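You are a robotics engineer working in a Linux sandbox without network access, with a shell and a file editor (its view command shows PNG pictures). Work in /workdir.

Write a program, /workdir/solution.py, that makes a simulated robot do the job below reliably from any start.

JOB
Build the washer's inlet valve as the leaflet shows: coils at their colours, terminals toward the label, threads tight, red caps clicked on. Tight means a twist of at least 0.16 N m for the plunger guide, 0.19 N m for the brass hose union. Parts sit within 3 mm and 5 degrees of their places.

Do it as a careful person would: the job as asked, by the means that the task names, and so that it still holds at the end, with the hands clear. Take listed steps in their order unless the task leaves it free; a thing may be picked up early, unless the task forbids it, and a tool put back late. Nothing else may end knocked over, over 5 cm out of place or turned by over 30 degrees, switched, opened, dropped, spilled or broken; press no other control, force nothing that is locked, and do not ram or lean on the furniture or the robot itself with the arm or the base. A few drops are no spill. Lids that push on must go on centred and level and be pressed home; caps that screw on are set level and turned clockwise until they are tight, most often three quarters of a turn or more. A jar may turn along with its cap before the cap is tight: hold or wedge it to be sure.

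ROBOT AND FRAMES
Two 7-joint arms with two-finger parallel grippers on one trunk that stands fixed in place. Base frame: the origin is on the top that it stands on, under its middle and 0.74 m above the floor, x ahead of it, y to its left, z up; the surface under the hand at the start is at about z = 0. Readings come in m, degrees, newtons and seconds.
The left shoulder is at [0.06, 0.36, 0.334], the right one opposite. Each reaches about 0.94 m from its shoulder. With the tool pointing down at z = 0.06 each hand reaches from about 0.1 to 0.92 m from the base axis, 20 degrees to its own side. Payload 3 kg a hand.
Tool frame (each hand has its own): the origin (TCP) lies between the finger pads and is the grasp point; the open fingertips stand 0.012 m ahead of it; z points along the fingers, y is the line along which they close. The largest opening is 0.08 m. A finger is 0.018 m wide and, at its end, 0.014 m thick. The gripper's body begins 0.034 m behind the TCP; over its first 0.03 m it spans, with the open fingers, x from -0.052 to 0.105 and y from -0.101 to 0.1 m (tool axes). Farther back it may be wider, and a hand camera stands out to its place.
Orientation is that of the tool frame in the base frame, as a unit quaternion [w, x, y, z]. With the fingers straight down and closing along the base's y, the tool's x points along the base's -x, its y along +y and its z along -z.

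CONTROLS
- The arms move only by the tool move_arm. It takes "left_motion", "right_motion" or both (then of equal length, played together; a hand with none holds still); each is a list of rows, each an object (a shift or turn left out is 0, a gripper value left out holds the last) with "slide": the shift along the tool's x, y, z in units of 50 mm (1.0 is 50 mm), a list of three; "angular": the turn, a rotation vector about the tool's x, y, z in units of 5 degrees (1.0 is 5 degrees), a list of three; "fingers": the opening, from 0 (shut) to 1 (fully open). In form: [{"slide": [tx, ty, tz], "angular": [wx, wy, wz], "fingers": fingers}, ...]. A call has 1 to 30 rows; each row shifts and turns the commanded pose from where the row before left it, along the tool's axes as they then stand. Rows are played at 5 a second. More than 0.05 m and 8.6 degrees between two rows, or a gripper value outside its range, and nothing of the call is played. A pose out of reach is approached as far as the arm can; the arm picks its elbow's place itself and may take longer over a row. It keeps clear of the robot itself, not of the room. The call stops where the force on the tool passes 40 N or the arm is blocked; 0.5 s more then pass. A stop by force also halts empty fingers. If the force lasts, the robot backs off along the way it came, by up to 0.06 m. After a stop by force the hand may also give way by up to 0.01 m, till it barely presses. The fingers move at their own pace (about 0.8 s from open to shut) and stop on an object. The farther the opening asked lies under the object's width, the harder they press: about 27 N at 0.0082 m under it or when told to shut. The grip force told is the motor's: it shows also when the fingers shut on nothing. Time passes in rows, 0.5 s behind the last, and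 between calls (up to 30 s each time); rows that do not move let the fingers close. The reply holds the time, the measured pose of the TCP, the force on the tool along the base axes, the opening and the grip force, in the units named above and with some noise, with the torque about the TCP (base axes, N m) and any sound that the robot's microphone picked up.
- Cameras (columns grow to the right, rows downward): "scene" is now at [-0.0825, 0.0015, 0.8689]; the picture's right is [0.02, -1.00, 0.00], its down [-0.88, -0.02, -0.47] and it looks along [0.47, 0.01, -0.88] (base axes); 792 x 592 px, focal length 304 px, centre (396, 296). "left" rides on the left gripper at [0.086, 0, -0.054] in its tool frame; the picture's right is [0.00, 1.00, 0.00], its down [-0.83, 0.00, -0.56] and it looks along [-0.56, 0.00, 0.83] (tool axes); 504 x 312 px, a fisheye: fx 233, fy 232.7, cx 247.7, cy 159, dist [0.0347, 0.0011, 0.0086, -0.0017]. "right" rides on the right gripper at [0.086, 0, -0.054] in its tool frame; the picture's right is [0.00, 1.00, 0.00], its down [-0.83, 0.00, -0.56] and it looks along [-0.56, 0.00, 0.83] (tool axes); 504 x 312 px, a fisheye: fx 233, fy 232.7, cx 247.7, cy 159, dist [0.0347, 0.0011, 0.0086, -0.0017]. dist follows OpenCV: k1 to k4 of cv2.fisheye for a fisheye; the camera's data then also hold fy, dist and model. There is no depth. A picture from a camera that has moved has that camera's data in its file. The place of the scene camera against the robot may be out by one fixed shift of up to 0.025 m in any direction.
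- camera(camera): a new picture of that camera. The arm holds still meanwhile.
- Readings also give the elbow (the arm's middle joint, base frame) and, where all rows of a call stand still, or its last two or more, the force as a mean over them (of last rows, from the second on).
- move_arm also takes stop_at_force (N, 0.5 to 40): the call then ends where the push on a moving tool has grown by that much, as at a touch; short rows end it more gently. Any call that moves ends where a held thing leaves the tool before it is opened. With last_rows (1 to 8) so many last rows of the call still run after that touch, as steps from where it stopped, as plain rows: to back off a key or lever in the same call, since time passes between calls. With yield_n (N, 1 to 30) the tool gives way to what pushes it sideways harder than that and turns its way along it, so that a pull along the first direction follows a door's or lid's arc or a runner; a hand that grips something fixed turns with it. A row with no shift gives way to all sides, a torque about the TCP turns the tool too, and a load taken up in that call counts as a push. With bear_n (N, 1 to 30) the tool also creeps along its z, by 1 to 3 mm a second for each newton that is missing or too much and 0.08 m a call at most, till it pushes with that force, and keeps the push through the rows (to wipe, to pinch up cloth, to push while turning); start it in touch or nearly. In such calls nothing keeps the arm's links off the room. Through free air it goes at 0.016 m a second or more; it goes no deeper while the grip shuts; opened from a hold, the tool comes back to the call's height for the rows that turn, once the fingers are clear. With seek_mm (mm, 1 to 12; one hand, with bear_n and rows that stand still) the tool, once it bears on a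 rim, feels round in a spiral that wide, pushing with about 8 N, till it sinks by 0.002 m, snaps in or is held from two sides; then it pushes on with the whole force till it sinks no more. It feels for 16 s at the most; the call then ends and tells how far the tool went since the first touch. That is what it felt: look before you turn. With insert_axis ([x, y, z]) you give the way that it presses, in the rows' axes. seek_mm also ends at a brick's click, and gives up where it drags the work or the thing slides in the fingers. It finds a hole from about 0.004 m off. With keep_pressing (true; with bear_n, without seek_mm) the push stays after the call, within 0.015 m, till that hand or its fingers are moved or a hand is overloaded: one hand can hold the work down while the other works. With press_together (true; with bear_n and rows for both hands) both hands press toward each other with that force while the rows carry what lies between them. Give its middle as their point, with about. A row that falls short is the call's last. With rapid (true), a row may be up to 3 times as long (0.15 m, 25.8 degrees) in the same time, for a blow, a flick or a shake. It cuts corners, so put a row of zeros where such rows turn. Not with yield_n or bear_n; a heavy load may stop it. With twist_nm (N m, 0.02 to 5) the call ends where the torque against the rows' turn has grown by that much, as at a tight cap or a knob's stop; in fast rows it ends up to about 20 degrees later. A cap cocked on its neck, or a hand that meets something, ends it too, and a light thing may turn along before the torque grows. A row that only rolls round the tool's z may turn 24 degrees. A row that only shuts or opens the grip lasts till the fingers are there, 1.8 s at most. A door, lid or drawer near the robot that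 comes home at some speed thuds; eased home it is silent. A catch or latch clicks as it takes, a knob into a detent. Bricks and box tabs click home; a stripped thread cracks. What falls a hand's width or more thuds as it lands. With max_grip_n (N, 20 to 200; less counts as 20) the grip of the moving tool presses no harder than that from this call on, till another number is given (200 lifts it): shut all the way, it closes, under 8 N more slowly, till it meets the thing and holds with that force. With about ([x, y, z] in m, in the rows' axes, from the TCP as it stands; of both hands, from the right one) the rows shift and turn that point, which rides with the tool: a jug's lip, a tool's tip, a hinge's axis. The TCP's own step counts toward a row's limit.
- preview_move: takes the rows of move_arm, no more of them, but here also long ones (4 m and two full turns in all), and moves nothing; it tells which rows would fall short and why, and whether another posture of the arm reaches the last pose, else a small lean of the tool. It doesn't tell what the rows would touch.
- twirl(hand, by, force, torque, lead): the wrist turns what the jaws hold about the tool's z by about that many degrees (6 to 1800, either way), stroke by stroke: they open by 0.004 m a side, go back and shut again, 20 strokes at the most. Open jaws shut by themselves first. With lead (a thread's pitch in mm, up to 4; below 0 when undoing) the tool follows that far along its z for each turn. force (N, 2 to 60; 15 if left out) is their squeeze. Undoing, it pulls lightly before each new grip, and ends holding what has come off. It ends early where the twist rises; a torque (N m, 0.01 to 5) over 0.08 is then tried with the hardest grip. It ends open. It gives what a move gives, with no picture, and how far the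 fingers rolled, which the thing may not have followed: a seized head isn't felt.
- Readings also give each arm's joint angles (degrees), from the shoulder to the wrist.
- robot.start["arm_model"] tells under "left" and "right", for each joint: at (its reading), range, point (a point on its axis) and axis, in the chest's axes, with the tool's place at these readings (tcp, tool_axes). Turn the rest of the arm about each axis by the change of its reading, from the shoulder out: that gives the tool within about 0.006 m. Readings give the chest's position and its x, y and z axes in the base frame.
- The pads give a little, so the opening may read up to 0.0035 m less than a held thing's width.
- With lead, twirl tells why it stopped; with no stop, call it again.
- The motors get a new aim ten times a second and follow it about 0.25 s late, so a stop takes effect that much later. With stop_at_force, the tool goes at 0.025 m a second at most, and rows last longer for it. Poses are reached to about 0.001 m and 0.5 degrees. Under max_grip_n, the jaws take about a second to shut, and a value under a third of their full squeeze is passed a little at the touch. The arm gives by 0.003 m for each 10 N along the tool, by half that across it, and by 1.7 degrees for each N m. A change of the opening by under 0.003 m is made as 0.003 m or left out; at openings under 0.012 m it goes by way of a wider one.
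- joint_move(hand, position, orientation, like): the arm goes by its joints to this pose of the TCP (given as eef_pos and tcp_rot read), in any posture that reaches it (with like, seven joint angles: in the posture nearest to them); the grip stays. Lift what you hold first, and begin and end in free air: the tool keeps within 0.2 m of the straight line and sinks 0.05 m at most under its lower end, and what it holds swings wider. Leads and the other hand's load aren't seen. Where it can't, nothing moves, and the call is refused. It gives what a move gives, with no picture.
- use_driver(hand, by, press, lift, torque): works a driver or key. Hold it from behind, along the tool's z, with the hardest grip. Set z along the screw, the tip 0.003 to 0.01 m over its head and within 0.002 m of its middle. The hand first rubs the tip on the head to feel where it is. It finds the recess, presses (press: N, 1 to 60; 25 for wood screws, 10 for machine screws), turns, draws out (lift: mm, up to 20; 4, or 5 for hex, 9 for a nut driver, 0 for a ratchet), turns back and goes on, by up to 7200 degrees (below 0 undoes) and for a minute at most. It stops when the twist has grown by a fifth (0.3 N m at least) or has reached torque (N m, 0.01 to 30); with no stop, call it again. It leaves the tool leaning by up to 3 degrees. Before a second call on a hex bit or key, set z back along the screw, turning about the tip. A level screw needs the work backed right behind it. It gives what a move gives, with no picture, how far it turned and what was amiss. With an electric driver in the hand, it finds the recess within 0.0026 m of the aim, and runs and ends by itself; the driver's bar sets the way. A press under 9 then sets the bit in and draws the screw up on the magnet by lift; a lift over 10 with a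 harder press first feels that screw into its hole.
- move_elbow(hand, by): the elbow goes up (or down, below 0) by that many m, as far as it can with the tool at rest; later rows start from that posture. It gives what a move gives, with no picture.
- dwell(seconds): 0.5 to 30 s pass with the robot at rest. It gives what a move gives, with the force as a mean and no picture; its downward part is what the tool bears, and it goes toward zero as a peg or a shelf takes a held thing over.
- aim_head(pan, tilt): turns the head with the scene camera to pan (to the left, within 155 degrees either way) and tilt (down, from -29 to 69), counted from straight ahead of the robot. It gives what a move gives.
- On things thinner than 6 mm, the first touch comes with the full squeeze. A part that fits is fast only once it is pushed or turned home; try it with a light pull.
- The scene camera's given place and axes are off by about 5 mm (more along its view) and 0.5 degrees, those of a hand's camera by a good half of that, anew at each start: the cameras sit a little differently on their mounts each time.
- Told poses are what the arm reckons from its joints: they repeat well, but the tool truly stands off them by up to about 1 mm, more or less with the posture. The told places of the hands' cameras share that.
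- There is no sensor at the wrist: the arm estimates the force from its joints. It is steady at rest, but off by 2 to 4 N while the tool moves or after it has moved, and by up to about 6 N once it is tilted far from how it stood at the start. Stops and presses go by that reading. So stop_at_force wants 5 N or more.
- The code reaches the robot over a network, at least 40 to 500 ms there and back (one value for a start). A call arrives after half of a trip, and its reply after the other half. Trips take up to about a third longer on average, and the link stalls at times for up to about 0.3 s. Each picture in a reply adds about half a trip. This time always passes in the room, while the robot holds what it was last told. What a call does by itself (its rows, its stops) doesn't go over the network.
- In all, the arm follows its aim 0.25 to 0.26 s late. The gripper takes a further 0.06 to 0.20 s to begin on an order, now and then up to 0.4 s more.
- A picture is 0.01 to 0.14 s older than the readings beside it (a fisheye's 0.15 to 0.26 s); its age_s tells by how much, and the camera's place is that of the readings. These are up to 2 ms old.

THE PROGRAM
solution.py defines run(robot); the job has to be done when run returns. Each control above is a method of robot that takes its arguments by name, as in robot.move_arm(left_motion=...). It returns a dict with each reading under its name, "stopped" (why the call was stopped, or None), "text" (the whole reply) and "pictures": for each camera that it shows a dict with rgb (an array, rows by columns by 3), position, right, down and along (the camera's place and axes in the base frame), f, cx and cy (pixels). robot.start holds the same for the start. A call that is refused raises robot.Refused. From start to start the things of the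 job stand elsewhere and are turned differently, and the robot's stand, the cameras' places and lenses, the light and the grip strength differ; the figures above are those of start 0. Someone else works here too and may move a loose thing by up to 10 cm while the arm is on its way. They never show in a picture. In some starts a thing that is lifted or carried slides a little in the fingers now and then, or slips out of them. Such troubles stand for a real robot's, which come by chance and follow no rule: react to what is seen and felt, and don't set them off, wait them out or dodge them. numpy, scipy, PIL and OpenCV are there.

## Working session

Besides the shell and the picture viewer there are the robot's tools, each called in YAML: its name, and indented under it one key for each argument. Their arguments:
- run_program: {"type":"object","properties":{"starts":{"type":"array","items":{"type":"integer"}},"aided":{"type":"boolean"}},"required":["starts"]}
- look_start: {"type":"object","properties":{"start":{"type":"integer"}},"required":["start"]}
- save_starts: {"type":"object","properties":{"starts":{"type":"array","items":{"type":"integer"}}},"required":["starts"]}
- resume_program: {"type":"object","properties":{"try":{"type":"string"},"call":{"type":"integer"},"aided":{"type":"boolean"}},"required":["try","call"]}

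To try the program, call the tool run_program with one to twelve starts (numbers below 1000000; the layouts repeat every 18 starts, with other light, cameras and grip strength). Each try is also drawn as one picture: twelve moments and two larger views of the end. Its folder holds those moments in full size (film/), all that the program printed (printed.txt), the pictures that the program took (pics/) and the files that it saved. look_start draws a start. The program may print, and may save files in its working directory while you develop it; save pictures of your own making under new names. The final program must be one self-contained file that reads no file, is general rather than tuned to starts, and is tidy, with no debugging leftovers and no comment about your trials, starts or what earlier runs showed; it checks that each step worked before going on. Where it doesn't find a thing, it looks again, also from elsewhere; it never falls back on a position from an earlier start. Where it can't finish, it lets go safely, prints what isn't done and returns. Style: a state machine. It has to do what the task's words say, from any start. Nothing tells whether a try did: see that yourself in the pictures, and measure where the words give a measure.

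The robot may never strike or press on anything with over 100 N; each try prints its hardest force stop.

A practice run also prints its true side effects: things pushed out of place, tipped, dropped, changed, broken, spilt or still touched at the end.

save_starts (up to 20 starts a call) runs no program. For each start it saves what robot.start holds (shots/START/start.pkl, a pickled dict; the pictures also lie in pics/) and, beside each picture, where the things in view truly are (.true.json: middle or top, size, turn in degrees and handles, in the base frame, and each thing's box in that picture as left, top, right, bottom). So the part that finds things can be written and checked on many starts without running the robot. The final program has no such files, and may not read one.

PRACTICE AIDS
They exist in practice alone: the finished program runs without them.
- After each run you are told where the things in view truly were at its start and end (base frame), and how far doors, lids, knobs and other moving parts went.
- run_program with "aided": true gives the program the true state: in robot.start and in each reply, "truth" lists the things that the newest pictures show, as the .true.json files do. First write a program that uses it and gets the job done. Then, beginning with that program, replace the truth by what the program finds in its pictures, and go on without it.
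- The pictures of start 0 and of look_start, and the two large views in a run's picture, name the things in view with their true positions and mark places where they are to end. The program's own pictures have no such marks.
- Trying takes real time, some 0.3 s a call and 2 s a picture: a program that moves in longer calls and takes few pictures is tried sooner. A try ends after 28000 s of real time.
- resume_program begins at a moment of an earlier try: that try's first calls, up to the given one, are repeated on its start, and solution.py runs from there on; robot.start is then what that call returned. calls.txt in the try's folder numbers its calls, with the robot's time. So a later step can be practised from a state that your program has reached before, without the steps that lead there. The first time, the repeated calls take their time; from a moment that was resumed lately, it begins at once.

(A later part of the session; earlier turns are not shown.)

```bash
cd /workdir/w/src; cat h_bench.py
```

```text
# ---------------------------------------------------------------- the workplace

ROOM_COSTS = (np.inf, 200, 80, 40, 20, 8, 0)


def grip_pose(kind, yaw, tilt=0.0, deeper=0.0):
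    """The tool's pose in the frame of an upright part, with the middle of the pads on its axis."""
    height = kind.tips - deeper + 12 * np.cos(np.radians(tilt)) + 9 * abs(np.sin(np.radians(tilt)))
    pose = tool_pose((0, 0, height), yaw, tilt)
    return shift(*-3.5 * pose[:2, 2]) @ pose


@dataclass(eq=False)
class Plan:
    """A way to take a part to a target, which may be a place on the valve.

    grip is the tool's pose in the part's frame, width the part's between the fingers, play what the open fingers leave
    on each side of it, and aside the hand's offset before it shuts."""
    cost: float
    part: Part
    grip: np.ndarray
    width: float
    aside: float = 0
    play: float = 5
    arm: Arm = None
    target: np.ndarray = None
    place: Part = None

    @property
    def opening(self):
        return self.width + 2 * (self.play + abs(self.aside))

    @property
    def take(self):
        return self.part.pose @ self.grip @ shift(y=self.aside)

    @property
    def overlap(self):
        """How far the part can slide before it leaves the fingers."""
        x, _, z = apply(inverse(self.grip), self.part.shape.skin[:, :3]).T
        return 12 - z[np.abs(x) < 10].min(initial=12)

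    @property
    def clearance(self):
        """How high over everything the part is carried."""
        return max(12, self.overlap + 3)

    @property
    def true(self):
        """Whether the fingers hold a round part squarely across, and from above once it stands."""
        kind = self.part.kind
        return not kind.sides and lean(self.grip) > 98 and abs(self.grip[2, 1]) < 0.05 and abs(self.width - kind.width) < 2.5


def effort(arm, pose, opening, relief):
    """What it costs an arm to come down to a pose."""
    cramp = ROOM_COSTS[relief.room(pose, opening)]
    strain = max(arm.strain(pose), arm.strain(shift(z=40) @ pose)) if np.isfinite(cramp) else np.inf
    return 60 * strain ** 2 + cramp if strain < 1 else np.inf


def exact_grips(part):
    """The ways to take a part that are exact enough to fit it."""
    kind = part.kind
    if not part.upright:
        return []
    if kind is BAR:
        return [Plan(8 * tilt + 2 * abs(aside) + abs(along), part, shift(y=along) @ grip_pose(kind, yaw, tilt), kind.width, aside)
                for yaw in (90, 270) for tilt in (0, 12) for aside in (0, 7, -7, 14, -14, 20, -20) for along in (0, 29, -29)]
    if kind.sides:
        return [Plan(8 * tilt, part, grip_pose(kind, yaw, tilt, 0 if yaw % 180 else 4), kind.width)
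                for yaw in range(0, 360, 90) for tilt in (0, 12)]
    return [Plan(2 * tilt + 5 * (kind.deeper - deeper), part, grip_pose(kind, yaw, tilt, deeper + tilt / 30), kind.width)
            for yaw in range(0, 360, 15) for tilt in (0, 8, 12, 22, 32, 40, 47) for deeper in {0, kind.deeper}]


def rough_grips(part):
    """The ways to take a part, however it lies, that are good enough to move it."""
    kind, body, plans = part.kind, Relief(0, [part]), []
    lying, height = 20 < lean(part.pose) < 160, kind.shape.height
    if kind.sides or lying:
        axes = [0] if kind is BAR else [0, 1] if kind.sides else [1]
        yaws = [heading(part.pose[:, axis]) + side for axis in axes if abs(part.pose[2, axis]) < 0.6 for side in (90, -90)]
    else:
        yaws = range(0, 360, 30)
    top = min(kind.tips + 6.5, height - 4)
    points = ([(0, y, 2.5) for y in (0, 29, -29, 80, -80)] if kind is BAR else
              [(0, 0, z) for z in (top, top + 3, *(np.arange(-3, height + 6, 6) if lying and not kind.sides else ()))])
    holds = [(4 * length(np.subtract(point, points[0])) ** 0.75, yaw, point, kind.width) for yaw in yaws for point in points]
    if lying and kind is not BAR and abs(part.pose[2, 2]) < 0.3:
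        holds += [(100 + 10 * abs(off), heading(part.pose[:, 2]) + side, (0, off, height / 2), height)
                  for side in (90, -90) for off in (0, 4, -4, 7.5, -7.5)[:1 if kind.sides else 5]]
    for (cost, yaw, point, size), tilt, depth in itertools.product(holds, (-28, -20, -10, 0, 12, 22, 32, 40, 47), (3.5, 6.5, 9.5, 12)):
        take = tool_pose(apply(part.pose, point), yaw, tilt) @ shift(z=-depth)
        x, y, z = apply(inverse(take), part.skin).T
        width = 2 * np.abs(y[(np.abs(x) < 10) & (z < 12.5)]).max(initial=0)
        if size - 3 < width < 62 and body.gap(apply(take, PALM), 3) > 1:
            cost += abs(tilt) + 8 * depth + 10 * min(abs(width - size), 12)
            plans += [Plan(cost + more, part, inverse(part.pose) @ take, width, play=play) for more, play in ((0, 5), (100, 1.5))]
    return plans


def fitting_grips(part):
    """The ways to take a part from which it can be fitted. A round one that lies is fitted with the hand tilted far over."""
    return exact_grips(part) or [replace(way, cost=way.cost + 4 * (180 - lean(way.grip))) for way in rough_grips(part) if way.true]


def touches(part):
    """The ways to put the shut fingertips, flat or with an edge, on top of a part."""
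    top, yaw = (*part.middle[:2], part.skin[:, 2].max()), heading(part.pose[:, 1])
    return [Plan(2 * np.hypot(x, y) + tilt, part, inverse(part.pose) @ tool_pose(top, yaw + turned, tilt) @ shift(x, y, -12), 0, play=0)
            for turned in range(0, 360, 30) for tilt, x in ((0, 0), (0, 6.5), (0, -6.5), (20, 9), (35, 9)) for y in (0, 11, -11)]


def unsteadiness(kind, tilt, drop):
    """From 0 for a part that is let go upright on the ground to 1 for one that would just fall over."""
    skin, weight = kind.shape.skin, 0.42 * kind.shape.height
    foot = np.abs(skin[skin[:, 2] < 0.1, :2]).max(0).min()
    return 1.2 * tilt / min(heading((weight, foot)), 45) + drop / (1.5 * (np.hypot(foot, weight) - weight) + 1)


def turnings(plan):
    """How a part can be put down on the origin by tilting the hand, as pairs of a cost and its pose.

    It had best come to stand; else it is put down as it lay, or on its side if it was upside down."""
    kind, before = plan.part.kind, lean(plan.part.pose)
    tilt = np.degrees(np.arcsin(plan.take[2, 0]))
    for more in {0, before, -before} | ({47 - tilt, 55 - tilt, 62 - tilt} if before > 40 else set()):
        turned = attitude(plan.take @ turn('y', more) @ inverse(plan.grip))
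        after, skin = lean(turned), apply(turned, plan.part.shape.skin[:, :3])
        turned = shift(*-skin.mean(0)[:2], -skin[:, 2].min()) @ turned
        lift = max(0, 5.5 - apply(turned @ plan.grip, PALM)[:, 2].min(), 1 - apply(turned @ plan.grip, finger_points(30))[:, 2].min())
        risk = unsteadiness(kind, after, lift)
        if -29 < tilt + more < 63 and lift < 10 and (risk < 1.2 or (after > 40 and not more) or (before > 135 and 40 < after < 110)):
            yield 8 * lift + (300 * risk ** 2 if risk < 1.2 else 700 + 3 * after), shift(z=lift) @ turned


class Bench:
    """What the robot knows of its workplace, and the moves that depend on it. One arm works while the other is parked."""

    def __init__(self, robot):
        self.arms = [Arm(robot, 'right'), Arm(robot, 'left')]
        self.arm, self.valve, self.ground = None, None, TALLEST
        self.trays, self.stands, self.loose, self.fitted = [], [], [], []
        self.views = []

    def others(self, but=None):
        """The things that may hide another."""
        return [thing for thing in (self.valve, *self.fitted, *self.loose) if thing and thing is not but]

    def relief(self, but=None):
        return Relief(self.ground, [*self.others(but), *self.trays, *self.stands])

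    def route(self, arm, start, goal, plan=None):
        """The way of a hand over everything, with the part of a plan in it."""
        load = [apply(inverse(plan.grip), plan.part.shape.skin[:, :3])] if plan else []
        points = np.vstack([PALM, finger_points(round(arm.opening)), *load])
        return arm.route(start, goal, self.relief(), points, plan.clearance if plan else 12)

    def straighten(self, arm):
        """Takes a hand high up and untwists its arm there."""
        arm.withdraw(TALLEST + 70, 45)
        if arm.pose[2, 3] > TALLEST:
            arm.rearrange(tool_pose(arm.pose[:3, 3], arm.split(arm.pose)[0]))

    def swing_elbow(self, arm, goal):
        """Swings the elbow aside, high over a goal, if the goal is too near the shoulder to be reached with the elbow up."""
        joints = arm.reading[f'{arm.side}_joint angles']
        if arm.posture(goal)[0] < arm.NEAREST and not (joints[1] < -45 and joints[2] > 60):
            arm.withdraw(TALLEST + 70, 45)
            if arm.pose[2, 3] > TALLEST:
                arm.rearrange(shift(z=arm.pose[2, 3] - goal[2, 3]) @ goal, arm.ELBOW_ASIDE)

    def travel(self, arm, goal, plan=None):
        if not arm.reaches(self.route(arm, arm.pose, goal, plan)):
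            if arm.crooked:
                self.straighten(arm)
            if not arm.reaches(self.route(arm, arm.pose, goal, plan)):
                arm.barred.append(goal)
                raise Trouble(f'the {arm.side} hand does not reach there')
        arm.go(self.route(arm, arm.pose, goal, plan))

    def rehearse(self, plan):
        """Whether the arm reaches both ends of a plan. An end that it does not reach is barred from later plans."""
        arm, ends = plan.arm, (plan.take, plan.target @ plan.grip)
        self.use(arm)
        carry = self.route(arm, *ends, plan)
        for _ in range(2):
            fetch = self.route(arm, arm.pose, ends[0])
            if arm.reaches(fetch, carry):
                return True
            if not arm.crooked:
                break
            self.straighten(arm)
        arm.barred.append(ends[arm.reaches(fetch)])
        return False

    def park(self, arm):
        if length(arm.pose[:3, 3] - arm.parking[:3, 3]) > 20:
            self.travel(arm, arm.parking)
        if arm.crooked:
            arm.rearrange(arm.parking)

    def able(self):
        """The arms that can work on the valve."""
        return [arm for arm in self.arms if arm.strain(tool_pose(self.valve.pose[:3, 3], arm.easy_yaw(self.valve.pose[:, 3]))) < 0.9]

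    def use(self, arm):
        if arm is not self.arm:
            for other in self.arms:
                if other is not arm:
                    self.park(other)
            self.arm = arm
        if arm.mount is None:
            self.calibrate(arm)

    def calibrate(self, arm):
        """Looks at the valve from five sides, and fits both its pose and the mount of the hand's camera."""
        views, seeds, guess = [], [], self.valve.pose
        arm.fingers(80)
        for offset, roll in (((0, 0, 200), -130), ((10, 45, 160), -65), ((20, -45, 160), 0), ((40, 0, 160), 65), ((-10, 0, 150), 130)):
            point = apply(guess, offset)
            self.travel(arm, tool_pose(point, arm.easy_yaw(point) + roll * arm.sign * -1))
            view, reach = arm.look(), 16 if seeds else 45
            yaws = heading(guess[:, 0]) + np.array([-3, 0, 3] if seeds else [-8, -4, 0, 4, 8])
            score, seed = find_valve(view, guess[:2, 3] - reach, guess[:2, 3] + reach, 1.5, yaws)
            say('   valve view', score, seed.pose[:2, 3])  #DBG
            if score > 0.2:
                guess = seed.pose
                fit(seed, [view], [3, 3, 3, 0.5, 0.5, 2], reaches=(5, 4, 3, 2, 1.5))
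                views.append(view)
                seeds.append(seed)
        if len(views) < 4:
            raise Trouble(f'the {arm.side} hand does not see the valve')
        valve = Thing(VALVE, guess)
        arm.mount = fit(valve, views, [5, 5, 0, 0, 0, 2], self.fitted, (20, 3, 2, 1.2, 1.2), mount=np.eye(4), seeds=seeds)
        arm.valve, arm.white = valve.pose, label_white(views, valve)
        for view in views:
            view.rebalance(arm.white)
        if not self.views:
            self.valve = valve
        self.views += views
        say('calibrated', arm.side, valve.pose[:2, 3], heading(valve.pose[:, 0]), six(np.eye(4), arm.mount))  #DBG

    def look_at(self, target, distance, yaw=0.0, tilt=0.0, unlike=()):
        """A picture of a point, taken as nearly as may be at that yaw and tilt, and from elsewhere than the views in unlike."""
        relief, options = self.relief(), []
        for turned, tilted, more in itertools.product(range(-180, 180, 15), (-20, 0, 15, 30, 50), (0, 40, 80)):
            pose = viewpoint(target, distance + more, yaw + turned, tilted)
            if relief.room(shift(z=-12) @ pose, 80) == 6:
                spacing = min((length((apply(pose, LENS) - view.eye)[:2]) for view in unlike), default=distance) / distance
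                cost = abs(turned) + 2 * abs(tilted - tilt) + more + 400 * max(0, 0.6 - spacing)
                options += [(cost + 150 * arm.strain(pose) + 250 * (arm is not self.arm), arm, pose)
                            for arm in self.able() if arm.strain(pose) < 0.8]
        for _, arm, pose in sorted(options, key=lambda option: option[0])[:8]:
            self.use(arm)
            if arm.opening < 70:
                arm.fingers(80)
            with contextlib.suppress(Trouble):
                self.travel(arm, pose)
                return [arm.look()]
        return []

    def look_round(self, target, distance, yaws, tilt=0.0):
        """Pictures of a point from several sides, without the things that are known and what lies beyond the free bench."""
        views = []
        for yaw in sorted(wrap(np.array(yaws))):
            views += self.look_at(target, distance, yaw, tilt, views)
        for view in views:
            view.discount([*self.others(), *self.stands, Thing(LETTERING, self.valve.pose)])
            view.ignore(Relief.points(2)[self.ground[::2, ::2] > 0])
        return views

    def surface(self, centre, radius, step):
        """The points round a centre on which a stray part might rest."""
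        points = centre * (1, 1, 0) + grid((-radius, -radius), (radius, radius), step)
        points = points[(length((points - centre)[:, :2]) <= radius) & (np.abs(apply(inverse(self.valve.pose), points)[:, 1]) < 430)]
        rests, holders = ([stand for stand in self.stands if stand.shape is shape] for shape in (RESTS, HOLDER))
        points[:, 2] = Relief(0, [self.valve, *self.trays, *rests, *self.fitted]).height(points)
        return points[Relief(self.ground, self.loose + holders).height(points, 4) < 3]

    def cuts_valve(self, thing):
        """Whether a thing would have to reach into the valve's body to be where it seems to be."""
        skin = apply(inverse(self.valve.pose), thing.skin)
        return np.mean(np.any([np.all((skin > box[:, 0] + 1.5) & (skin < box[:, 1] - 1.5), axis=1) for box in VALVE.boxes], axis=0)) > 0.15

    def stroke(self, arm, grip, opening, angle):
        """The grip, turned about its axis to where the hand has the most room for a clockwise stroke."""
        relief, poses = self.relief(), [grip @ turn('z', roll) for roll in range(0, 360, 10)]
        costs = [ROOM_COSTS[relief.room(pose, opening)] + 100 * arm.strain(pose) ** 2 for pose in poses]
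        totals = sum(np.roll(costs, -step) for step in range(angle // 10 + 1))
        if not np.isfinite(totals.min()):
            raise Trouble('the hand has no room to turn')
        return poses[totals.argmin()]

    def plan(self, ways, targets, relief, onward=None):
        """The easiest of the ways to take a part to a target, or None.

        targets gives the pairs of a cost and a pose for a way, the cheapest first; onward the cost of going on from there."""
        plans = [replace(way, arm=arm, cost=way.cost + 25 * (arm is not self.arm) + effort(arm, way.take, way.opening, relief))
                 for arm in self.able() for way in ways]
        best, least = None, np.inf
        for plan in sorted(plans, key=lambda plan: plan.cost):
            if plan.cost >= least:
                break
            yaw = plan.arm.split(plan.take)[0]
            for extra, target in targets(plan):
                cost, put = plan.cost + extra + 0.05 * abs(yaw - plan.arm.split(plan.arm.pose)[0]), target @ plan.grip
                if cost >= least:
                    break
                cost += abs(plan.arm.split(put)[0] - yaw) * (0.05 + 0.01 * min(180 - lean(put), 40))
                if cost < least:
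                    cost += effort(plan.arm, put, min(plan.width + 6, plan.opening), relief)
                if cost < least and onward:
                    cost += onward(target)
                if cost < least:
                    best, least = replace(plan, cost=cost, target=target), cost
        return best

    def resting_poses(self, part, turned, relief):
        """Where a part that is turned so has room on the bench or a tray, as pairs of a cost and a pose."""
        valve, fine = self.valve.pose, part.kind is BAR
        places, front = apply(valve, grid((-240, -400), (150, 400), 12 if fine else 20)), apply(valve, (-150, 0, 0))
        places[:, 2] = relief.height(places)
        places, found = places[np.isin(places[:, 2], (0, TRAY_FLOOR))], []
        for yaw in range(0, 360, 15 if fine else 30):
            pose = turn('z', yaw + heading(valve[:, 1]) - heading(turned[:, 1])) @ turned
            outline = places[:, None] + apply(pose, part.shape.skin[::5, :3])
            level = (relief.height(outline, 14).max(1) == places[:, 2]) & (relief.height(outline).min(1) == places[:, 2])
            found += [(0.25 * length(place - front), place, pose) for place in places[level]]
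        found.sort(key=lambda spot: spot[0])
        return [(cost, shift(*place) @ pose) for cost, place, pose in found[:300] + found[300::13]]

    def fitting(self, part, seats, relief):
        """The easiest plan that takes a part to one of the seats, or None."""
        return self.plan(fitting_grips(part), lambda _: [(0, seat) for seat in seats], relief)

    def shunt(self, part, seats, later):
        """A plan that sets a part down where it can be taken to one of the seats, or else where it can be stood up.

        later is the relief at the time when it is to be fitted."""
        kind, relief, spots, known = part.kind, self.relief(part), {}, {}
        ways = exact_grips(part) + rough_grips(part)
        raising = [way for way in ways if way.true or any(lean(turned) < 40 for _, turned in turnings(way))]

        def targets(plan):
            found = []
            for cost, turned in turnings(plan):
                key = tuple(np.round(turned[2], 2))
                if key not in spots:
                    spots[key] = self.resting_poses(part, turned, relief)
                found += [(cost + more, pose) for more, pose in spots[key]]
            return sorted(found, key=lambda pair: pair[0])

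        def from_standing(x, y, yaw):
            plan = self.fitting(Part(kind.shape, shift(x, y, relief.height(np.array([x, y]))) @ turn('z', yaw), kind), seats, later)
            return plan.cost if plan else np.inf

        @functools.lru_cache(maxsize=None)
        def raises(way, arm):
            def clear(pose):
                return effort(arm, pose @ way.grip, way.width + 6, relief) < 200

            return (way.true and any(map(clear, seats))) or any(lean(pose) < 40 and clear(pose) and np.isfinite(onward(pose))
                                                                for _, pose in targets(way))

        def from_lying(pose):
            return 0 if lean(part.pose) > 135 or any(effort(arm, pose @ way.grip, way.opening, relief) < 90 and raises(way, arm)
                                                     for way in raising for arm in self.able()) else np.inf

        def onward(pose):
            stands, middle = lean(pose) < 40, np.round(apply(pose, (0, 0, part.shape.middle[2]))[:2] / 4) * 4
            key = (stands, *middle, round(heading(pose[:, 1]) - 90) * (kind.sides > 0 or not stands))
            if key not in known:
                known[key] = from_standing(*key[1:]) if stands else from_lying(pose)
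            return known[key]

        return self.plan(ways, targets, relief, onward)

    def drag(self, part):
        """A plan that draws a wedged part along under the fingertips, the least blocked way, at best to where they can take it."""
        relief, grips, moves = self.relief(part), sorted(rough_grips(part), key=lambda way: way.cost)[::7], []
        for yaw, distance in itertools.product(range(0, 360, 15), (20, 32, 48)):
            way = [shift(*along * turn('z', yaw)[:3, 0]) for along in range(4, distance + 1, 4)]
            skins = np.array([apply(move, part.skin) for move in way])
            freed = any(effort(arm, way[-1] @ grip.take, grip.opening, relief) < 200 for grip in grips for arm in self.able())
            moves.append((2000 * np.mean(relief.height(skins) > skins[..., 2] + 1.5) + 200 * (not freed) + 100 - 2 * distance, way))
        moves.sort(key=lambda move: move[0])
        return self.plan(touches(part), lambda plan: ((cost, way[-1] @ part.pose) for cost, way in moves
                                                      if all(relief.room(move @ plan.take, 0) for move in way)), relief)
```

```bash
cd /workdir/w/src; head -c 29000 i_job.py
```

```text
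# ---------------------------------------------------------------- the job

class State(Enum):
    FIND_VALVE = auto()
    SURVEY = auto()
    CHOOSE = auto()
    SEARCH = auto()
    INSPECT = auto()
    LOCATE = auto()
    DRAG = auto()
    GRASP = auto()
    INSERT = auto()
    SET_DOWN = auto()
    CHECK = auto()
    SQUARE = auto()
    RUN_DOWN = auto()
    TIGHTEN = auto()
    RECOVER = auto()
    FINISH = auto()
    DONE = auto()


class Job:
    """Each state is a method of the same name that gives the next state. A Trouble leads to RECOVER."""
    TRIES = 16        # so many plans and troubles are borne for one part
    SLIPPING = 22     # N: with this grip the fingers slip on a nut at about twice the twist that counts as tight

    def __init__(self, robot):
        self.robot, self.bench = robot, Bench(robot)
        self.steps = None                       # what is still to be fitted
        self.plan, self.origin = None, None     # the move under way, and where its part was taken from
        self.hold = None                        # the part's pose in the tool's frame
        self.near_view, self.valve = None, None
        self.leads, self.mirages = [], []       # where to look for missing parts, and where one was seen but not got
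        self.doubtful = False                   # whether a fitted part may have been knocked off
        self.resume, self.tries = State.FIND_VALVE, 0

    def run(self):
        state = State.FIND_VALVE
        state = dev_resume(self, state)  #DBG
        while state is not State.DONE:
            dev_save(self, state)  #DBG
            try:
                state = getattr(self, state.name.lower())()
            except (Trouble, self.robot.Refused) as trouble:
                print(f'{state.name}: {trouble}')
                say(f'!! {state.name}: {trouble}')  #DBG
                self.tries += 1
                self.doubtful |= state in (State.INSERT, State.CHECK, State.SET_DOWN, State.DRAG)
                if isinstance(trouble, Dropped) and self.hold is not None:
                    self.hold = None
                    self.lose(self.arm.pose[:3, 3], self.origin[:3, 3])
                state = State.DONE if state is State.FINISH else State.RECOVER if self.tries < self.TRIES else State.FINISH
        if self.steps is None:
            print('Not done: nothing has been fitted.')
        elif self.steps:
            print('Not done:', ', '.join(place.kind.name for step in self.steps for place in step))
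        else:
            print('The inlet valve is built.')

    @property
    def arm(self):
        return self.bench.arm

    def find_valve(self):
        """Looks with the head, with the arms put elsewhere each time, till the valve shows plainly."""
        bench, found = self.bench, []
        lookouts = [(), *((arm, arm.parking) for arm in bench.arms[::-1]),
                    *((arm, tool_pose((420, 50 * arm.sign, 380), -40 * arm.sign)) for arm in bench.arms)]
        bench.arm, bench.valve, bench.ground = None, None, TALLEST
        for lookout in lookouts:
            if lookout:
                for arm in bench.arms:
                    if arm is not lookout[0]:
                        bench.park(arm)
                bench.travel(*lookout)
            view = View(self.robot.camera(camera='scene')['pictures']['scene'])
            found.append(find_valve(view, (220, -750), (560, 750), 3, (-8, 0, 8)))
            say('scene', found[-1][0], found[-1][1].pose[:2, 3])  #DBG
            if found[-1][0] > 0.3:
                break
        bench.valve = max(found, key=lambda pair: pair[0])[1]
        bench.ground = np.maximum(wall(bench.valve, 150), 115)
        if not bench.able():
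            raise Trouble('no valve is seen within reach')
        bench.use(min(bench.able(), key=lambda arm: length(bench.valve.pose[:2, 3] - arm.shoulder)))
        self.resume = State.SURVEY
        return State.SURVEY

    def survey(self):
        """Finds the bar, the trays, the free bench, the parts on the trays and the colours of the seats."""
        bench, valve = self.bench, self.bench.valve
        views, yaw = list(bench.views), heading(valve.pose[:, 0])
        for side in (1, -1):
            views += bench.look_at(apply(valve.pose, (-40, 270 * side, 0)), 300, yaw + 20 * self.tries)
            if side > 0:
                views += bench.look_at(apply(valve.pose, (-20, 0, 30)), 200, yaw + 20 * self.tries, 15)
        colours = seat_colours(views, valve)
        bars = spot(views, BAR.shape, [turn('z', yaw + turned) for turned in range(-30, 31, 4)],
                    apply(valve.pose, grid((60, -90), (170, 90), 2.5)) + REST_TOP * UP, 1, [valve])
        if not colours or not bars or bars[0][0] < BAR.least:
            raise Trouble('the bar or the coloured dots are not seen')
        bench.loose = [Part(BAR.shape, bars[0][1].pose, BAR)]
        bench.stands = [Thing(RESTS, shift(z=-REST_TOP) @ bars[0][1].pose)]
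        bench.trays, _ = map_bench(views, valve, bench.loose + bench.stands)
        if len(bench.trays) < 2:
            raise Trouble('the trays are not seen')
        bench.ground = wall(valve, 150) + 70
        close = [view for tray in bench.trays for view in self.look_over(tray)]
        bench.trays, bench.ground = map_bench(views + close, valve, bench.loose + bench.stands)
        self.steps = leaflet(colours)
        places = np.vstack([apply(tray.pose, grid(*(tray.shape.boxes[0][:2].T * 0.9), 1.5)) for tray in bench.trays])
        bench.loose += find_parts(close, self.missing(), places + TRAY_FLOOR * UP, [valve])
        bench.stands += [Thing(HOLDER, part.pose) for part in bench.loose if part.kind is PLUNGER]
        say('survey', colours, [kind.name for kind in self.missing()], self.arm.reading['time'])  #DBG
        self.lose(*(apply(tray.pose, (along, 0, 0)) for tray in bench.trays for along in (-70, 70)))
        self.tries = 0
        return State.CHOOSE

    def look_over(self, tray):
        ends = sorted((apply(tray.pose, (along, 0, 10)) for along in (-85, 0, 85)), key=lambda point: point[0])
        return [view for point in ends for view in self.bench.look_at(point, 190)]

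    def lose(self, *points):
        """Notes that parts may be missing: they are to be looked for round the points, and then all over the bench."""
        everywhere = apply(self.bench.valve.pose, grid((-200, -320), (120, 320), 160))
        self.leads = 2 * [*points, *sorted(everywhere, key=lambda point: length(point - points[0]))]

    def missing(self):
        kinds = [place.kind for step in self.steps for place in step]
        for part in self.bench.loose:
            kinds.remove(part.kind)
        return kinds

    def due(self):
        """The loose parts of the step that comes next."""
        return [part for part in self.bench.loose if any(part.kind is place.kind for place in self.steps[0])]

    def seat(self, place, height, valve=None):
        """The pose of a part at its place, with its foot at that height."""
        return (self.bench.valve.pose if valve is None else valve) @ shift(z=height - place.kind.home) @ place.pose

    def place_for(self, part):
        """The next open place of a part's kind. A part that is at such a place stays with it."""
        return min((place for step in self.steps for place in step if place.kind is part.kind),
                   key=lambda place: apart(self.seat(place, 0), part.pose) > 25)

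    def seats(self, part):
        """The poses in which a part may come to rest at its place."""
        kind = part.kind
        twins = kind.twins if kind is BAR else [np.eye(4)] if kind.sides else [turn('z', yaw) for yaw in range(0, 360, 15)]
        return [self.seat(self.place_for(part), kind.rest) @ twin for twin in twins]

    def next_plan(self):
        """The plan to go on with, or None.

        The bar is moved first of all if the coils would keep the hand from it. A part that lies on the valve goes before
        the others of its step. A part that can't be fitted as it is taken is set down elsewhere first, and one that
        can't be taken is drawn out of its corner."""
        bench = self.bench
        earlier = [place for step in itertools.takewhile(lambda step: step[0].kind is not BAR, self.steps) for place in step]
        for bar in (part for part in bench.loose if part.kind is BAR and earlier):
            left = [part for part in bench.loose if part is not bar and all(part.kind is not place.kind for place in earlier)]
            built = [Thing(place.shape, self.seat(place, place.kind.home)) for place in earlier]
            later = Relief(bench.ground, [bench.valve, *bench.trays, *bench.stands, *bench.fitted, *left, *built])
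            plan = None if bench.fitting(bar, self.seats(bar), later) else bench.shunt(bar, self.seats(bar), later)
            if plan:
                return plan
        parts = [part for part in self.due() if part.pose[2, 3] > 30] or self.due()
        plans = [bench.fitting(part, self.seats(part), bench.relief(part)) for part in parts]
        plans = [replace(plan, place=self.place_for(plan.part)) for plan in plans if plan]
        if not any(plans):
            plans = [bench.shunt(part, self.seats(part), bench.relief(part)) for part in parts]
        if not any(plans):
            plans = [bench.drag(part) for part in parts]
        return min(filter(None, plans), key=lambda plan: plan.cost, default=None)

    def choose(self):
        """Picks the next move, and makes sure that the arm reaches both its ends."""
        self.resume = State.CHOOSE
        if self.steps and self.missing() and self.leads:
            return State.SEARCH
        if self.doubtful:
            return State.INSPECT
        self.tries += 1
        if not self.steps or self.tries > self.TRIES:
            return State.FINISH
        for _ in range(20):
            self.plan = self.next_plan()
            if not self.plan:
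                break
            p = self.plan; say(f'== [{self.robot.n}] {p.part.kind.name} t{p.arm.reading["time"]:.0f}', p.arm.side, f'cost {p.cost:.0f} at', p.part.pose[:3, 3], f'lean {lean(p.part.pose):.0f}>{lean(p.target):.0f} yaw {p.arm.split(p.take)[0]:.0f}>{p.arm.split(p.target @ p.grip)[0]:.0f} tilt {np.degrees(np.arcsin(p.take[2, 0])):.0f}>{np.degrees(np.arcsin((p.target @ p.grip)[2, 0])):.0f} aside {p.aside} to', p.target[:3, 3], 'q3', p.arm.reading[p.arm.side + '_joint angles'][2])  #DBG
            if self.bench.rehearse(self.plan):
                return State.LOCATE
        due = self.due()
        if not due:
            print('The next part is not found.')
            return State.FINISH
        if not any(arm.barred for arm in self.bench.arms):      # what can't be taken at all may have been seen wrongly
            self.bench.loose = [part for part in self.bench.loose if part not in due]
            self.mirages += 2 * [part.middle for part in due]
            self.lose(*(part.middle for part in due))
        for arm in self.bench.arms:
            arm.barred.clear()
        self.tries += 1
        raise Trouble('no arm reaches the next part')

    def haunts(self, kind, centre, radius, step):
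        """Where round a centre a stray part may have its foot: on any surface, in a holder, or part way into its seat."""
        nooks = [self.seat(place, height)[:3, 3] + offset for place in self.steps[0] if place.kind is kind
                 for height in np.arange(kind.rest, kind.entry, 3) for offset in grid((-4, -4), (4, 4), 2)]
        nooks += [stand.pose[:3, 3] for stand in self.bench.stands if stand.shape is HOLDER and kind is PLUNGER
                  and all(apart(stand.pose, part.pose) > 5 for part in self.bench.loose)]
        return np.vstack([self.bench.surface(centre, radius, step), *(nook for nook in nooks if length((nook - centre)[:2]) < radius)])

    def search(self):
        """Looks round the next lead for the missing parts, and at each likely one again from close by."""
        bench, centre = self.bench, self.leads.pop(0)
        if len(bench.surface(centre, 120, 10)) < 40:
            return State.CHOOSE
        views = bench.look_round(centre * (1, 1, 0) + 20 * UP, 220, 40 * len(self.leads) + np.array([0, 120, 240]))
        for kind in self.missing():
            found = find_stray(views, kind, lies(kind), self.haunts(kind, centre, 120, 2), bench.others() + bench.stands, 5)
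            say(f'search {kind.name}', centre, *(f'{score:.2f}@{thing.middle.round()}/{lean(thing.pose):.0f}' for score, thing in found))  #DBG
            found = [thing for score, thing in found if score > 0.15 and sum(length(thing.middle - point) < 10 for point in self.mirages) < 3]
            best, part = 0.33 if kind is PLUNGER else 0.29, None
            for thing in found[:3]:
                if best < 0.42:
                    best, part = max((best, part), self.confirm(thing, kind), key=lambda pair: pair[0])
            if part:
                bench.loose.append(settle(part, kind))
        return State.CHOOSE

    def confirm(self, thing, kind):
        """Looks at a thing from both its ends and from the side. Gives the score and the pose at which it is likeliest that kind."""
        bench = self.bench
        views = bench.look_round(thing.middle, 200 if kind is BAR else 120, heading(thing.pose[:, 2]) + np.array([0, 90, 180]), -20)
        others, foot = bench.others() + bench.stands, np.array([*thing.middle[:2], thing.skin[:, 2].min()])
        near = grid((-3, -3), (3, 3), 1)
        places = np.vstack([foot + near, self.haunts(kind, foot, 6, 1)])
        groups = [[shift(*-foot) @ end.pose] for end in (thing, reverse(thing))[:2 if kind.shape.cones else 1]]
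        groups += [list(group) for _, group in itertools.groupby(lies(kind), lambda pose: round(lean(pose)))]
        found = [pair for group in groups for pair in find_stray(views, kind, group, places, others)]
        for _, thing in sorted(found, key=lambda pair: -pair[0])[:2]:
            found += [(0.9 * score, thing) for score, thing in find_stray(views, kind, propped(thing), near, others)]
        floor = min(places[:, 2]) - 2.5
        say('   confirm', *(f'{score:.2f}@{thing.middle.round(1)}/{lean(thing.pose):.0f}' for score, thing in found))  #DBG
        [snap('confirm', view, [t], t.middle, 60, 2) for view in views for _, t in sorted(found, key=lambda p: -p[0])[:1]]  #DBG
        found = [(score, thing) for score, thing in found if thing.skin[:, 2].min() > floor and not bench.cuts_valve(thing)]
        return max(found, key=lambda pair: pair[0], default=(0, None))

    def inspect(self):
        """Looks whether the parts that stand open on the valve are still there. One that is not has to be fitted again."""
        bench, self.doubtful = self.bench, False
        for part in bench.fitted[::-1]:
            uppermost = [other for other in bench.fitted if apart(other.pose, part.pose) < 1][-1]
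            if part is uppermost and part.kind in (DIAPHRAGM, PLUNGER, STRAINER):
                views = (view for yaw in (0, 70) for view in bench.look_at(part.middle, 130, yaw) or [None])
                if all(view and is_gone(view, part, bench.others(part), 3, 0.4) for view in views):
                    print(f'INSPECT: a {part.kind.name} has been knocked off')
                    say(f'!! INSPECT: a {part.kind.name} has been knocked off')  #DBG
                    bench.fitted.remove(part)
                    self.steps.insert(0, [Part(part.shape, inverse(bench.valve.pose) @ part.pose, part.kind)])
                    self.lose(part.middle)
        return State.CHOOSE

    def locate(self):
        """Looks at the part and its neighbours from just above it."""
        bench, plan = self.bench, self.plan
        part, kind = plan.part, plan.part.kind
        bench.use(plan.arm)
        bench.travel(self.arm, shift(z=max(45, part.skin[:, 2].max() + 32 - plan.take[2, 3])) @ plan.take)
        self.arm.fingers(80 if kind.sides else 50)
        view = self.near_view = self.arm.look()
        places, spread = part.pose[:3, 3] + grid((-6, -6), (6, 6), 1), (1.5, 1.5, 0, 0, 0, 6 * (kind.sides > 0 or not part.upright))
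        found = spot([view], part.shape.bare, [attitude(part.pose)], places, 1, bench.others(part), spread=spread)
        gone = [other for other in bench.loose if other is not part and apart(other.pose, part.pose) < 100
                and is_gone(view, other, bench.others(other), 5, 0.8)]
        say('   locate', [(round(float(s), 2), six(part.pose, t.pose)) for s, t in found], [other.kind.name for other in gone])  #DBG
        if not found or found[0][0] < 0.3:
            gone.append(part)
        if gone:
            snap('lost', view, gone, part.middle, 150, 2)  #DBG
            bench.loose = [other for other in bench.loose if other not in gone]
            self.lose(*(other.pose[:3, 3] for other in gone))
            raise Trouble(f'the {gone[0].kind.name} is no longer where it was')
        part.pose = found[0][1].pose
        return State.GRASP if plan.width else State.DRAG

    def drag(self):
        """Puts the shut fingertips on the part and draws it along. It is then looked for anew."""
        plan, arm = self.plan, self.arm
        arm.fingers(0)
        arm.step(shift(z=15) @ plan.take)
        self.bench.loose.remove(plan.part)
        self.lose(plan.target[:3, 3])
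        arm.lower(shift(z=-2) @ plan.take)
        say('   drag', six(plan.take, arm.pose), arm.reading['stopped'], arm.reading[arm.side + '_wrist_force'])  #DBG
        pressed = shift(z=-1) @ arm.pose
        arm.follow([pressed, *arm.line(pressed, shift(*(plan.target - plan.part.pose)[:2, 3]) @ pressed, 2)], stop_at_force=20)
        say('   drag', six(plan.take, arm.pose), arm.reading['stopped'], arm.reading[arm.side + '_wrist_force'])  #DBG
        arm.rise(50)
        arm.barred.append(plan.take)
        return State.CHOOSE

    def grasp(self):
        """Comes down round the part, shuts the fingers on it and lifts it."""
        bench, plan, arm = self.bench, self.plan, self.arm
        part, kind = plan.part, plan.part.kind
        arm.fingers(plan.opening)
        arm.go(arm.line(arm.pose, shift(z=part.skin[:, 2].max() + 20 - plan.take[2, 3]) @ plan.take, 10))
        if arm.lower(plan.take, 2.5, 8) and arm.pose[2, 3] > plan.take[2, 3] + 2:
            say('   met', six(plan.take, arm.pose), arm.reading[arm.side + '_wrist_force'], arm.reading['stopped'])  #DBG
            arm.barred.append(plan.take)
            raise Trouble('the fingers met something on their way down')
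        view = arm.look()
        before = part.pose  #DBG
        fit(part, [self.near_view, view], [1, 1, 0.7, 0, 0, 2 * bool(kind.sides)], bench.others(part), (2, 1.5, 1.2))
        snap('grasp', view, [part], part.middle)  #DBG
        say('   ends', rate([view], part), rate([view], reverse(part))) if not part.upright else None  #DBG
        if kind is CAP and not part.upright and rate([view], reverse(part)) > 1.1 * rate([view], part):
            part.pose = reverse(part).pose
            raise Trouble('the cap lies the other way round')
        hold = inverse(arm.pose) @ part.pose
        say('   grasp', rate([view], part, bench.others(part)), 'refit', six(before, part.pose), 'off', six(inverse(plan.grip), hold))  #DBG
        hold[:3, :3], hold[1, 3] = inverse(plan.grip)[:3, :3], inverse(plan.grip)[1, 3]
        for _ in range(3):
            arm.fingers(kind.width - kind.squeeze)
            say('   width', arm.opening, plan.width, arm.reading[arm.side + '_grasp_force'])  #DBG
            if arm.opening < plan.width + 2 or not plan.place:
                break
            arm.fingers(plan.opening)      # a finger has caught the wider part below
            arm.rise(1.2)
            hold[:3, 3] -= 1.2 * arm.pose[2, :3]
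        bench.loose.remove(part)
        self.origin = part.pose
        self.lose(part.middle)
        self.mirages.append(part.middle)
        if kind is not DIAPHRAGM and (not arm.holding or (plan.place and arm.opening < plan.width - 4)):
            raise Trouble(f'the fingers have not shut on the {kind.name} as they should')
        if not arm.lift(24):
            raise Trouble(f'the {kind.name} does not come along')
        self.hold = hold
        self.look_in_hand()
        self.mirages.pop()
        return State.INSERT if plan.place else State.SET_DOWN

    @property
    def slid(self):
        """How far the part has sunk in the fingers."""
        return (self.arm.pose @ (inverse(self.plan.grip) - self.hold))[2, 3]

    def carry(self, target):
        """Takes the part to where it is clear over target, even if it slides on the way."""
        self.bench.travel(self.arm, shift(z=max(self.plan.clearance - self.slid, 12)) @ target @ inverse(self.hold), self.plan)

    def look_in_hand(self):
        """Takes a picture, and learns from it how the part sits in the fingers, in which it may have slid."""
        view, part, tool = self.arm.look(), self.plan.part, self.arm.pose
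        part.pose = tool @ self.hold
        fit_height(part, [view], self.slid + np.arange(3, -self.plan.overlap - 1, -1))
        pivot = shift(*tool[:3, 3]) @ turn('z', heading(np.cross(tool[:3, 1], UP)))
        fit(part, [view], [0.5, 0.3, 0.5, 0, 1.5, 0.3 * bool(part.kind.sides)], reaches=(3, 2, 1.2, 1.2), pivot=pivot)
        say('   in hand', rate_edges([view], part), rate([view], part), six(pivot, part.pose @ inverse(tool @ self.hold) @ pivot), self.arm.opening, self.arm.reading[self.arm.side + '_grasp_force'])  #DBG
        snap('hand', view, [part], part.middle, 70, 2)  #DBG
        self.hold = inverse(tool) @ part.pose
        seen = part.kind is DIAPHRAGM and self.slid < 6 and rate_edges([view], part) > 0.3      # soft, it is hardly felt
        if not (self.arm.holding or seen):
            raise Dropped(f'the {part.kind.name} is not in the fingers')
        return view

    def refit_valve(self, view, others):
        """The valve's pose as the working arm reckons it here."""
        valve = Thing(VALVE, self.arm.valve)
        fit(valve, [view], [0.5, 0.5, 0.3, 0, 0, 0.15], [*self.bench.fitted, *others], (2, 1.5, 1.2))
        say('   valve', six(self.arm.valve, valve.pose))  #DBG
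        return valve.pose

    def sink(self, target, leeway):
        """Lowers the part till it touches, and feels for the way in where it catches. Gives whether it got to the target."""
        arm = self.arm

        def over():
            return (arm.pose @ self.hold)[2, 3] - target[2, 3]

        arm.lower(shift(z=-2 - max(self.slid, 0)) @ target @ inverse(self.hold))
        say('   touch', over(), (arm.pose @ self.hold - target)[:2, 3], arm.reading[arm.side + '_wrist_force'], bool(arm.reading['stopped']), arm.heard)  #DBG
        if over() > leeway:
            self.look_in_hand()
        for _ in range(3):
            if over() > leeway:
                arm.press(9, seek_mm=3)
                say('   seek', over(), (arm.pose @ self.hold - target)[:2, 3], arm.reading['stopped'], arm.heard)  #DBG
            if over() > leeway:
                arm.lower(shift(z=-2 - over()) @ arm.pose)
            if apart(arm.pose @ self.hold, target) > 5:
                return False
        return over() <= leeway

    def insert(self):
        """Lowers the part onto its place; a cap is pressed till it clicks."""
        arm, plan, kind = self.arm, self.plan, self.plan.part.kind
        self.carry(shift(z=kind.entry - kind.rest) @ plan.target)
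        view = self.look_in_hand()
        if kind not in (DIAPHRAGM, PLUNGER) and rate_edges([view], plan.part) < 0.25:
            raise Trouble(f'the {kind.name} sits askew in the fingers')
        self.valve = self.refit_valve(view, [plan.part])
        snap('hover', view, [plan.part, Thing(VALVE, self.valve), *self.bench.fitted], None, s=2)  #DBG
        target = self.valve @ inverse(self.bench.valve.pose) @ plan.target
        for height, step in ((7, 2.5), (3, 1)):
            arm.lower(shift(z=kind.entry + height - kind.rest) @ target @ inverse(self.hold), step)
        if not self.sink(target, 5 if kind is CAP else 1.5):
            arm.barred.append(plan.target @ plan.grip)
            raise Trouble(f'the {kind.name} does not go in')
        for force in (17, 24, 30):
            if kind is CAP and not arm.heard:
                arm.press(force)
                say('   press', force, (arm.pose @ self.hold - target)[:3, 3], arm.heard)  #DBG
        if kind is CAP and not arm.heard:
            raise Trouble('the cap does not click')
        self.resume = State.CHECK
        self.let_go()
        return State.CHECK

    def let_go(self):
        self.hold = None
        self.arm.fingers(self.plan.width + 6)
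        self.arm.rise(self.plan.overlap + 25)

    def set_down(self):
        """Puts the part down. Unless it was upright all along, it is then looked for anew."""
        plan, part = self.plan, self.plan.part
        self.carry(shift(z=2) @ plan.target)
        self.look_in_hand()
        self.arm.lower(shift(z=4) @ plan.target @ inverse(self.hold), 2)
        self.sink(shift(z=1) @ plan.target, 5)
        part.pose = shift(*(self.arm.pose @ self.hold - plan.target)[:2, 3]) @ plan.target
        self.lose(part.middle)
        if part.upright and part.shape is part.kind.shape:
            self.bench.loose.append(part)
        self.let_go()
        return State.CHOOSE

    def seated(self, height):
        """The part if it shows at its place with its foot at that height, if need be from other sides too; else None."""
        bench, kind = self.bench, self.plan.part.kind
        due = self.seat(self.plan.place, height, self.valve)
        self.arm.fingers(60)
        views, others = [self.arm.look()], bench.others()
        for yaw in (0, -70, 70, None):
            part = Thing(kind.shape, due)
            fit_height(part, views, np.arange(-4, 13, 1.0), others)
            fit(part, views, [0.5, 0.5, 1.5, 0, 0, 3 * bool(kind.sides)], others)
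            say('   check', rate_edges(views, part, others), rate(views, part, others), six(due, part.pose))  #DBG
            snap('check', views[-1], [part, *others[:1 + len(bench.fitted)]], part.middle, 90, 2)  #DBG
            if rate_edges(views, part, others) > 0.33 and apart(part.pose, due) < 1.5 and -3.5 < part.pose[2, 3] - height < 2:
                return part
            if yaw is not None:
                views += bench.look_at(part.middle, 130, yaw, unlike=views)
        return None

    def check(self):
        """Looks whether the part stands at its place. If not, it is looked for like a fallen one."""
        kind = self.plan.part.kind
        part = self.seated(kind.rest)
        if not part:
            self.resume = State.CHOOSE
            self.lose(self.plan.target[:3, 3])
            raise Trouble(f'the {kind.name} is not seen at its place')
        if kind.sides == 4 and abs(heading((inverse(self.valve) @ part.pose)[:, 0])) > 1.3 + 0.15 * self.tries:
            return State.SQUARE
        return State.RUN_DOWN if kind.home < kind.rest else self.tick_off()

    def square(self):
        """Turns a coil true, which may roll on its guide as it is let go, by bringing the fingers just onto its faces."""
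        arm, kind = self.plan.arm, self.plan.part.kind
        self.tries += 2
        if self.tries > self.TRIES:
            raise Trouble(f'the {kind.name} does not stay true')
        grip = self.seat(self.plan.place, kind.rest, self.valve) @ self.plan.grip
        self.bench.use(arm)
        arm.fingers(kind.width + 8)
        self.bench.travel(arm, shift(z=25) @ grip)
        if arm.lower(grip, 2) and arm.pose[2, 3] > grip[2, 3] + 1.5:
            raise Trouble('the fingers met something on their way down')
        arm.fingers(kind.width)
        self.let_go()
        return State.CHECK

    def tick_off(self):
        place = self.plan.place
        self.bench.fitted.append(Part(place.shape, self.seat(place, place.kind.home), place.kind))
        self.steps[0].remove(place)
        self.steps = [step for step in self.steps if step]
        self.tries = 0
        return State.CHOOSE

    def straddle(self, grip, width, angle):
        """Brings the open fingers down round the part at its place, turned so that a stroke has room. Gives that pose."""
        arm, kind = self.plan.arm, self.plan.part.kind
        self.bench.use(arm)
        grip = self.bench.stroke(arm, grip, width + 8, angle)
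        say('   stroke', arm.split(grip)[0], self.bench.relief().room(grip, width + 8))  #DBG
        arm.fingers(width + 10)
        self.bench.swing_elbow(arm, grip)
        self.bench.travel(arm, shift(z=kind.rest + kind.shape.height + 25 - grip[2, 3]) @ grip)
        if arm.lower(shift(z=9) @ grip, 2.5, 8) or (arm.lower(grip) and arm.pose[2, 3] > grip[2, 3] + 2):
            say('   met', six(grip, arm.pose), arm.reading[arm.side + '_wrist_force'], arm.reading['stopped'])  #DBG
            raise Trouble('the fingers met something on their way down')
        return grip

    de
```

```bash
cd /workdir/w/src; tail -c +29001 i_job.py; cat z_dbg.py
```

```text
f run_down(self):
        """Spins the part down its thread by its slim top, which leaves room for long strokes."""
        self.resume = State.RUN_DOWN
        arm, kind = self.plan.arm, self.plan.part.kind
        angle, depth = 180 if kind is GUIDE else 80, kind.rest - kind.home
        grip = self.straddle(self.seat(self.plan.place, kind.rest, self.valve) @ grip_pose(kind, 0), kind.width, angle)
        for sunk in np.arange(0, depth + 1, PITCH * angle / 360):
            arm.step(shift(z=-min(sunk, depth)) @ grip)
            arm.fingers(0, self.SLIPPING)
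            stopped = arm.screw(angle, 5)
            say('   run', sunk, stopped, arm.pose[2, 3] - grip[2, 3], arm.reading[arm.side + '_wrist_force'], arm.opening, arm.heard) if stopped or arm.heard else None  #DBG
            arm.fingers(kind.width + 8)
        arm.rise(kind.shape.height - kind.tips + 20)
        return State.TIGHTEN

    def tighten(self):
        """Turns the part by its nut till the twist rises twice running, and each time on till the fingers slip."""
        arm, kind = self.plan.arm, self.plan.part.kind
        grip = self.straddle(self.seat(self.plan.place, kind.home, self.valve) @ tool_pose((0, 0, kind.shape.height - 31)), NUT, 30)
        rises = 0
        for _ in range(20):
            arm.fingers(0, self.SLIPPING)
            rises = rises + 1 if 'torque' in (arm.screw(20, 2, twist_nm=0.2) or '') else 0
            say('   turn', rises, six(grip, arm.pose), arm.opening, (arm.reading['stopped'] or '')[:60], arm.heard)  #DBG
            arm.screw(10, 2)
            arm.fingers(NUT + 8)
            if rises == 2:
                break
            arm.step(grip)
        arm.rise(68)
        if rises < 2 or not self.seated(kind.home):
            self.tries += 4
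            raise Trouble(f'the {kind.name} is not tight at its seat')
        return self.tick_off()

    def recover(self):
        """Puts a part that is still held back where it came from; else lets go and takes the hand up."""
        if self.hold is not None:
            self.plan = replace(self.plan, target=self.origin, place=None)
            return State.SET_DOWN
        arm = self.arm
        if arm and arm.pose[2, 3] < 150:
            if arm.holding:
                arm.fingers(arm.opening + 8)
            arm.withdraw(min(arm.pose[2, 3] + 50, 160), 6)
        return self.resume

    def finish(self):
        """Sets down what is still held, and parks the hands."""
        if self.hold is not None:
            with contextlib.suppress(Trouble):
                self.arm.lower(shift(z=-self.arm.pose[2, 3]) @ self.arm.pose, 2)
            self.let_go()
        for arm in self.bench.arms:
            if arm.holding:
                arm.fingers(arm.opening + 8)
            try:
                self.bench.park(arm)
            except Trouble:
                self.bench.straighten(arm)
        return State.DONE


def run(robot):
    robot = Counted(robot)  #DBG
    Job(robot).run()
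#DBG-FILE
import time as _time
np.set_printoptions(suppress=True, precision=1, linewidth=220)
import os as _os
def say(*a):
    t=' '.join(f'{x:.2f}' if isinstance(x,(float,np.floating)) else str(x) for x in a)
    if _os.getcwd()=='/workdir' and _os.environ.get('DEV'): print(t)
    else: open('log.txt','a').write(t+'\n')
_n=[0]
def snap(name,view,things,centre=None,r=60,s=3):
    im=view.rgb[...,::-1].astype(np.float32);o=np.zeros(2)
    if centre is not None:
        c=view.project(centre).astype(int);im=cv2.getRectSubPix(im,(2*r+1,2*r+1),(float(c[0]),float(c[1])));o=c-r
    im=cv2.resize(np.clip(im*230/np.percentile(im,98),0,255).astype(np.uint8),None,fx=s,fy=s,interpolation=cv2.INTER_CUBIC)
    for t in things:
        for p in ((view.edges(t,[u for u in things if u is not t]+view.covers)[1]-o+0.5)*s-0.5): cv2.circle(im,(int(round(p[0])),int(round(p[1]))),0,(0,255,255),-1)
    _n[0]+=1
    im=im[::-1,::-1].copy();cv2.putText(im,f'{_n[0]} {name}',(3,13),0,0.45,(0,0,255),1)
    cv2.imwrite(f'dbg_{_n[0]:03d}_{name.replace(" ","_")}.jpg',im)
def six(a,b):
    d=inverse(a)@b;return np.r_[d[:3,3],rotation_vector(d)]
import pickle as _pickle
RESUME=None;_t0=_os.times()[4]
class Counted:
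    def __init__(self,r): self._r=r;self.n=0;self.start=r.start;self.Refused=r.Refused
    def __getattr__(self,k):
        def f(**a):
            if self.n>1700 or _os.times()[4]-_t0>2900: raise SystemExit('dev limit')
            self.n+=1;return getattr(self._r,k)(**a)
        return f
def _table(job):
    t={'robot':job.robot,'VALVE':VALVE,'RESTS':RESTS,'HOLDER':HOLDER}
    t.update({k:v for k,v in globals().items() if isinstance(v,type) and k in ('Thing','Part','Shape','Arm','Bench','Plan','View','Kind')})
    for k in [DIAPHRAGM,PLUNGER,GUIDE,BAR,CAP,LIMITER,STRAINER,UNION,*COILS.values()]: t[k.name]=k;t[k.name+' shape']=k.shape
    t.update({'S'+s.name:s for s in State});t.update({k.name+' fallen':v[0] for k,v in FALLEN.items() if v[0] is not k.shape})
    return t
def dev_save(job,state):
    if state.name not in('CHOOSE','RECOVER','SEARCH','RUN_DOWN','TIGHTEN'): return
    ids={id(v):k for k,v in _table(job).items()}
    class P(_pickle.Pickler):
        def persistent_id(self,o): return ids.get(id(o))
    d=dict(job.__dict__);d['near_view']=None;views=job.bench.views;job.bench.views=[None]*bool(views);g=job.bench.ground
    first=not _os.path.exists('ground.npz')
    if first and np.ndim(g): np.savez_compressed('ground.npz',g=np.float16(g))
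    job.bench.ground=None
    P(open(f'st_{job.robot.n}.pkl','wb')).dump((state.name,job.robot.n,d));job.bench.views=views;job.bench.ground=g
    import resource;say(f'[{job.robot.n}] rss {resource.getrusage(0).ru_maxrss//1000} cpu {_time.process_time():.0f}') if state.name!='CHOOSE' else None
def dev_dump(job,f,obj):
    ids={id(v):k for k,v in _table(job).items()}
    class P(_pickle.Pickler):
        def persistent_id(self,o): return ids.get(id(o))
    P(open(f,'wb')).dump(obj)
def dev_read(job,f):
    t=_table(job)
    class U(_pickle.Unpickler):
        def persistent_load(self,k): return t[k]
    return U(open(f,'rb')).load()
def dev_load(job,f):
    t=_table(job)
    class U(_pickle.Unpickler):
        def persistent_load(self,k): return t[k]
    name,n,d=U(open(f,'rb')).load();job.__dict__.update(d);job.bench.ground=np.load(_os.path.dirname(f)+'/ground.npz')['g'].astype(float)
    job.robot.n=n;return State[name]
def dev_resume(job,state):
    if not RESUME: return state
    state=dev_load(job,RESUME)
    for a in job.bench.arms: a.call('dwell',seconds=0.5)
    return state
```

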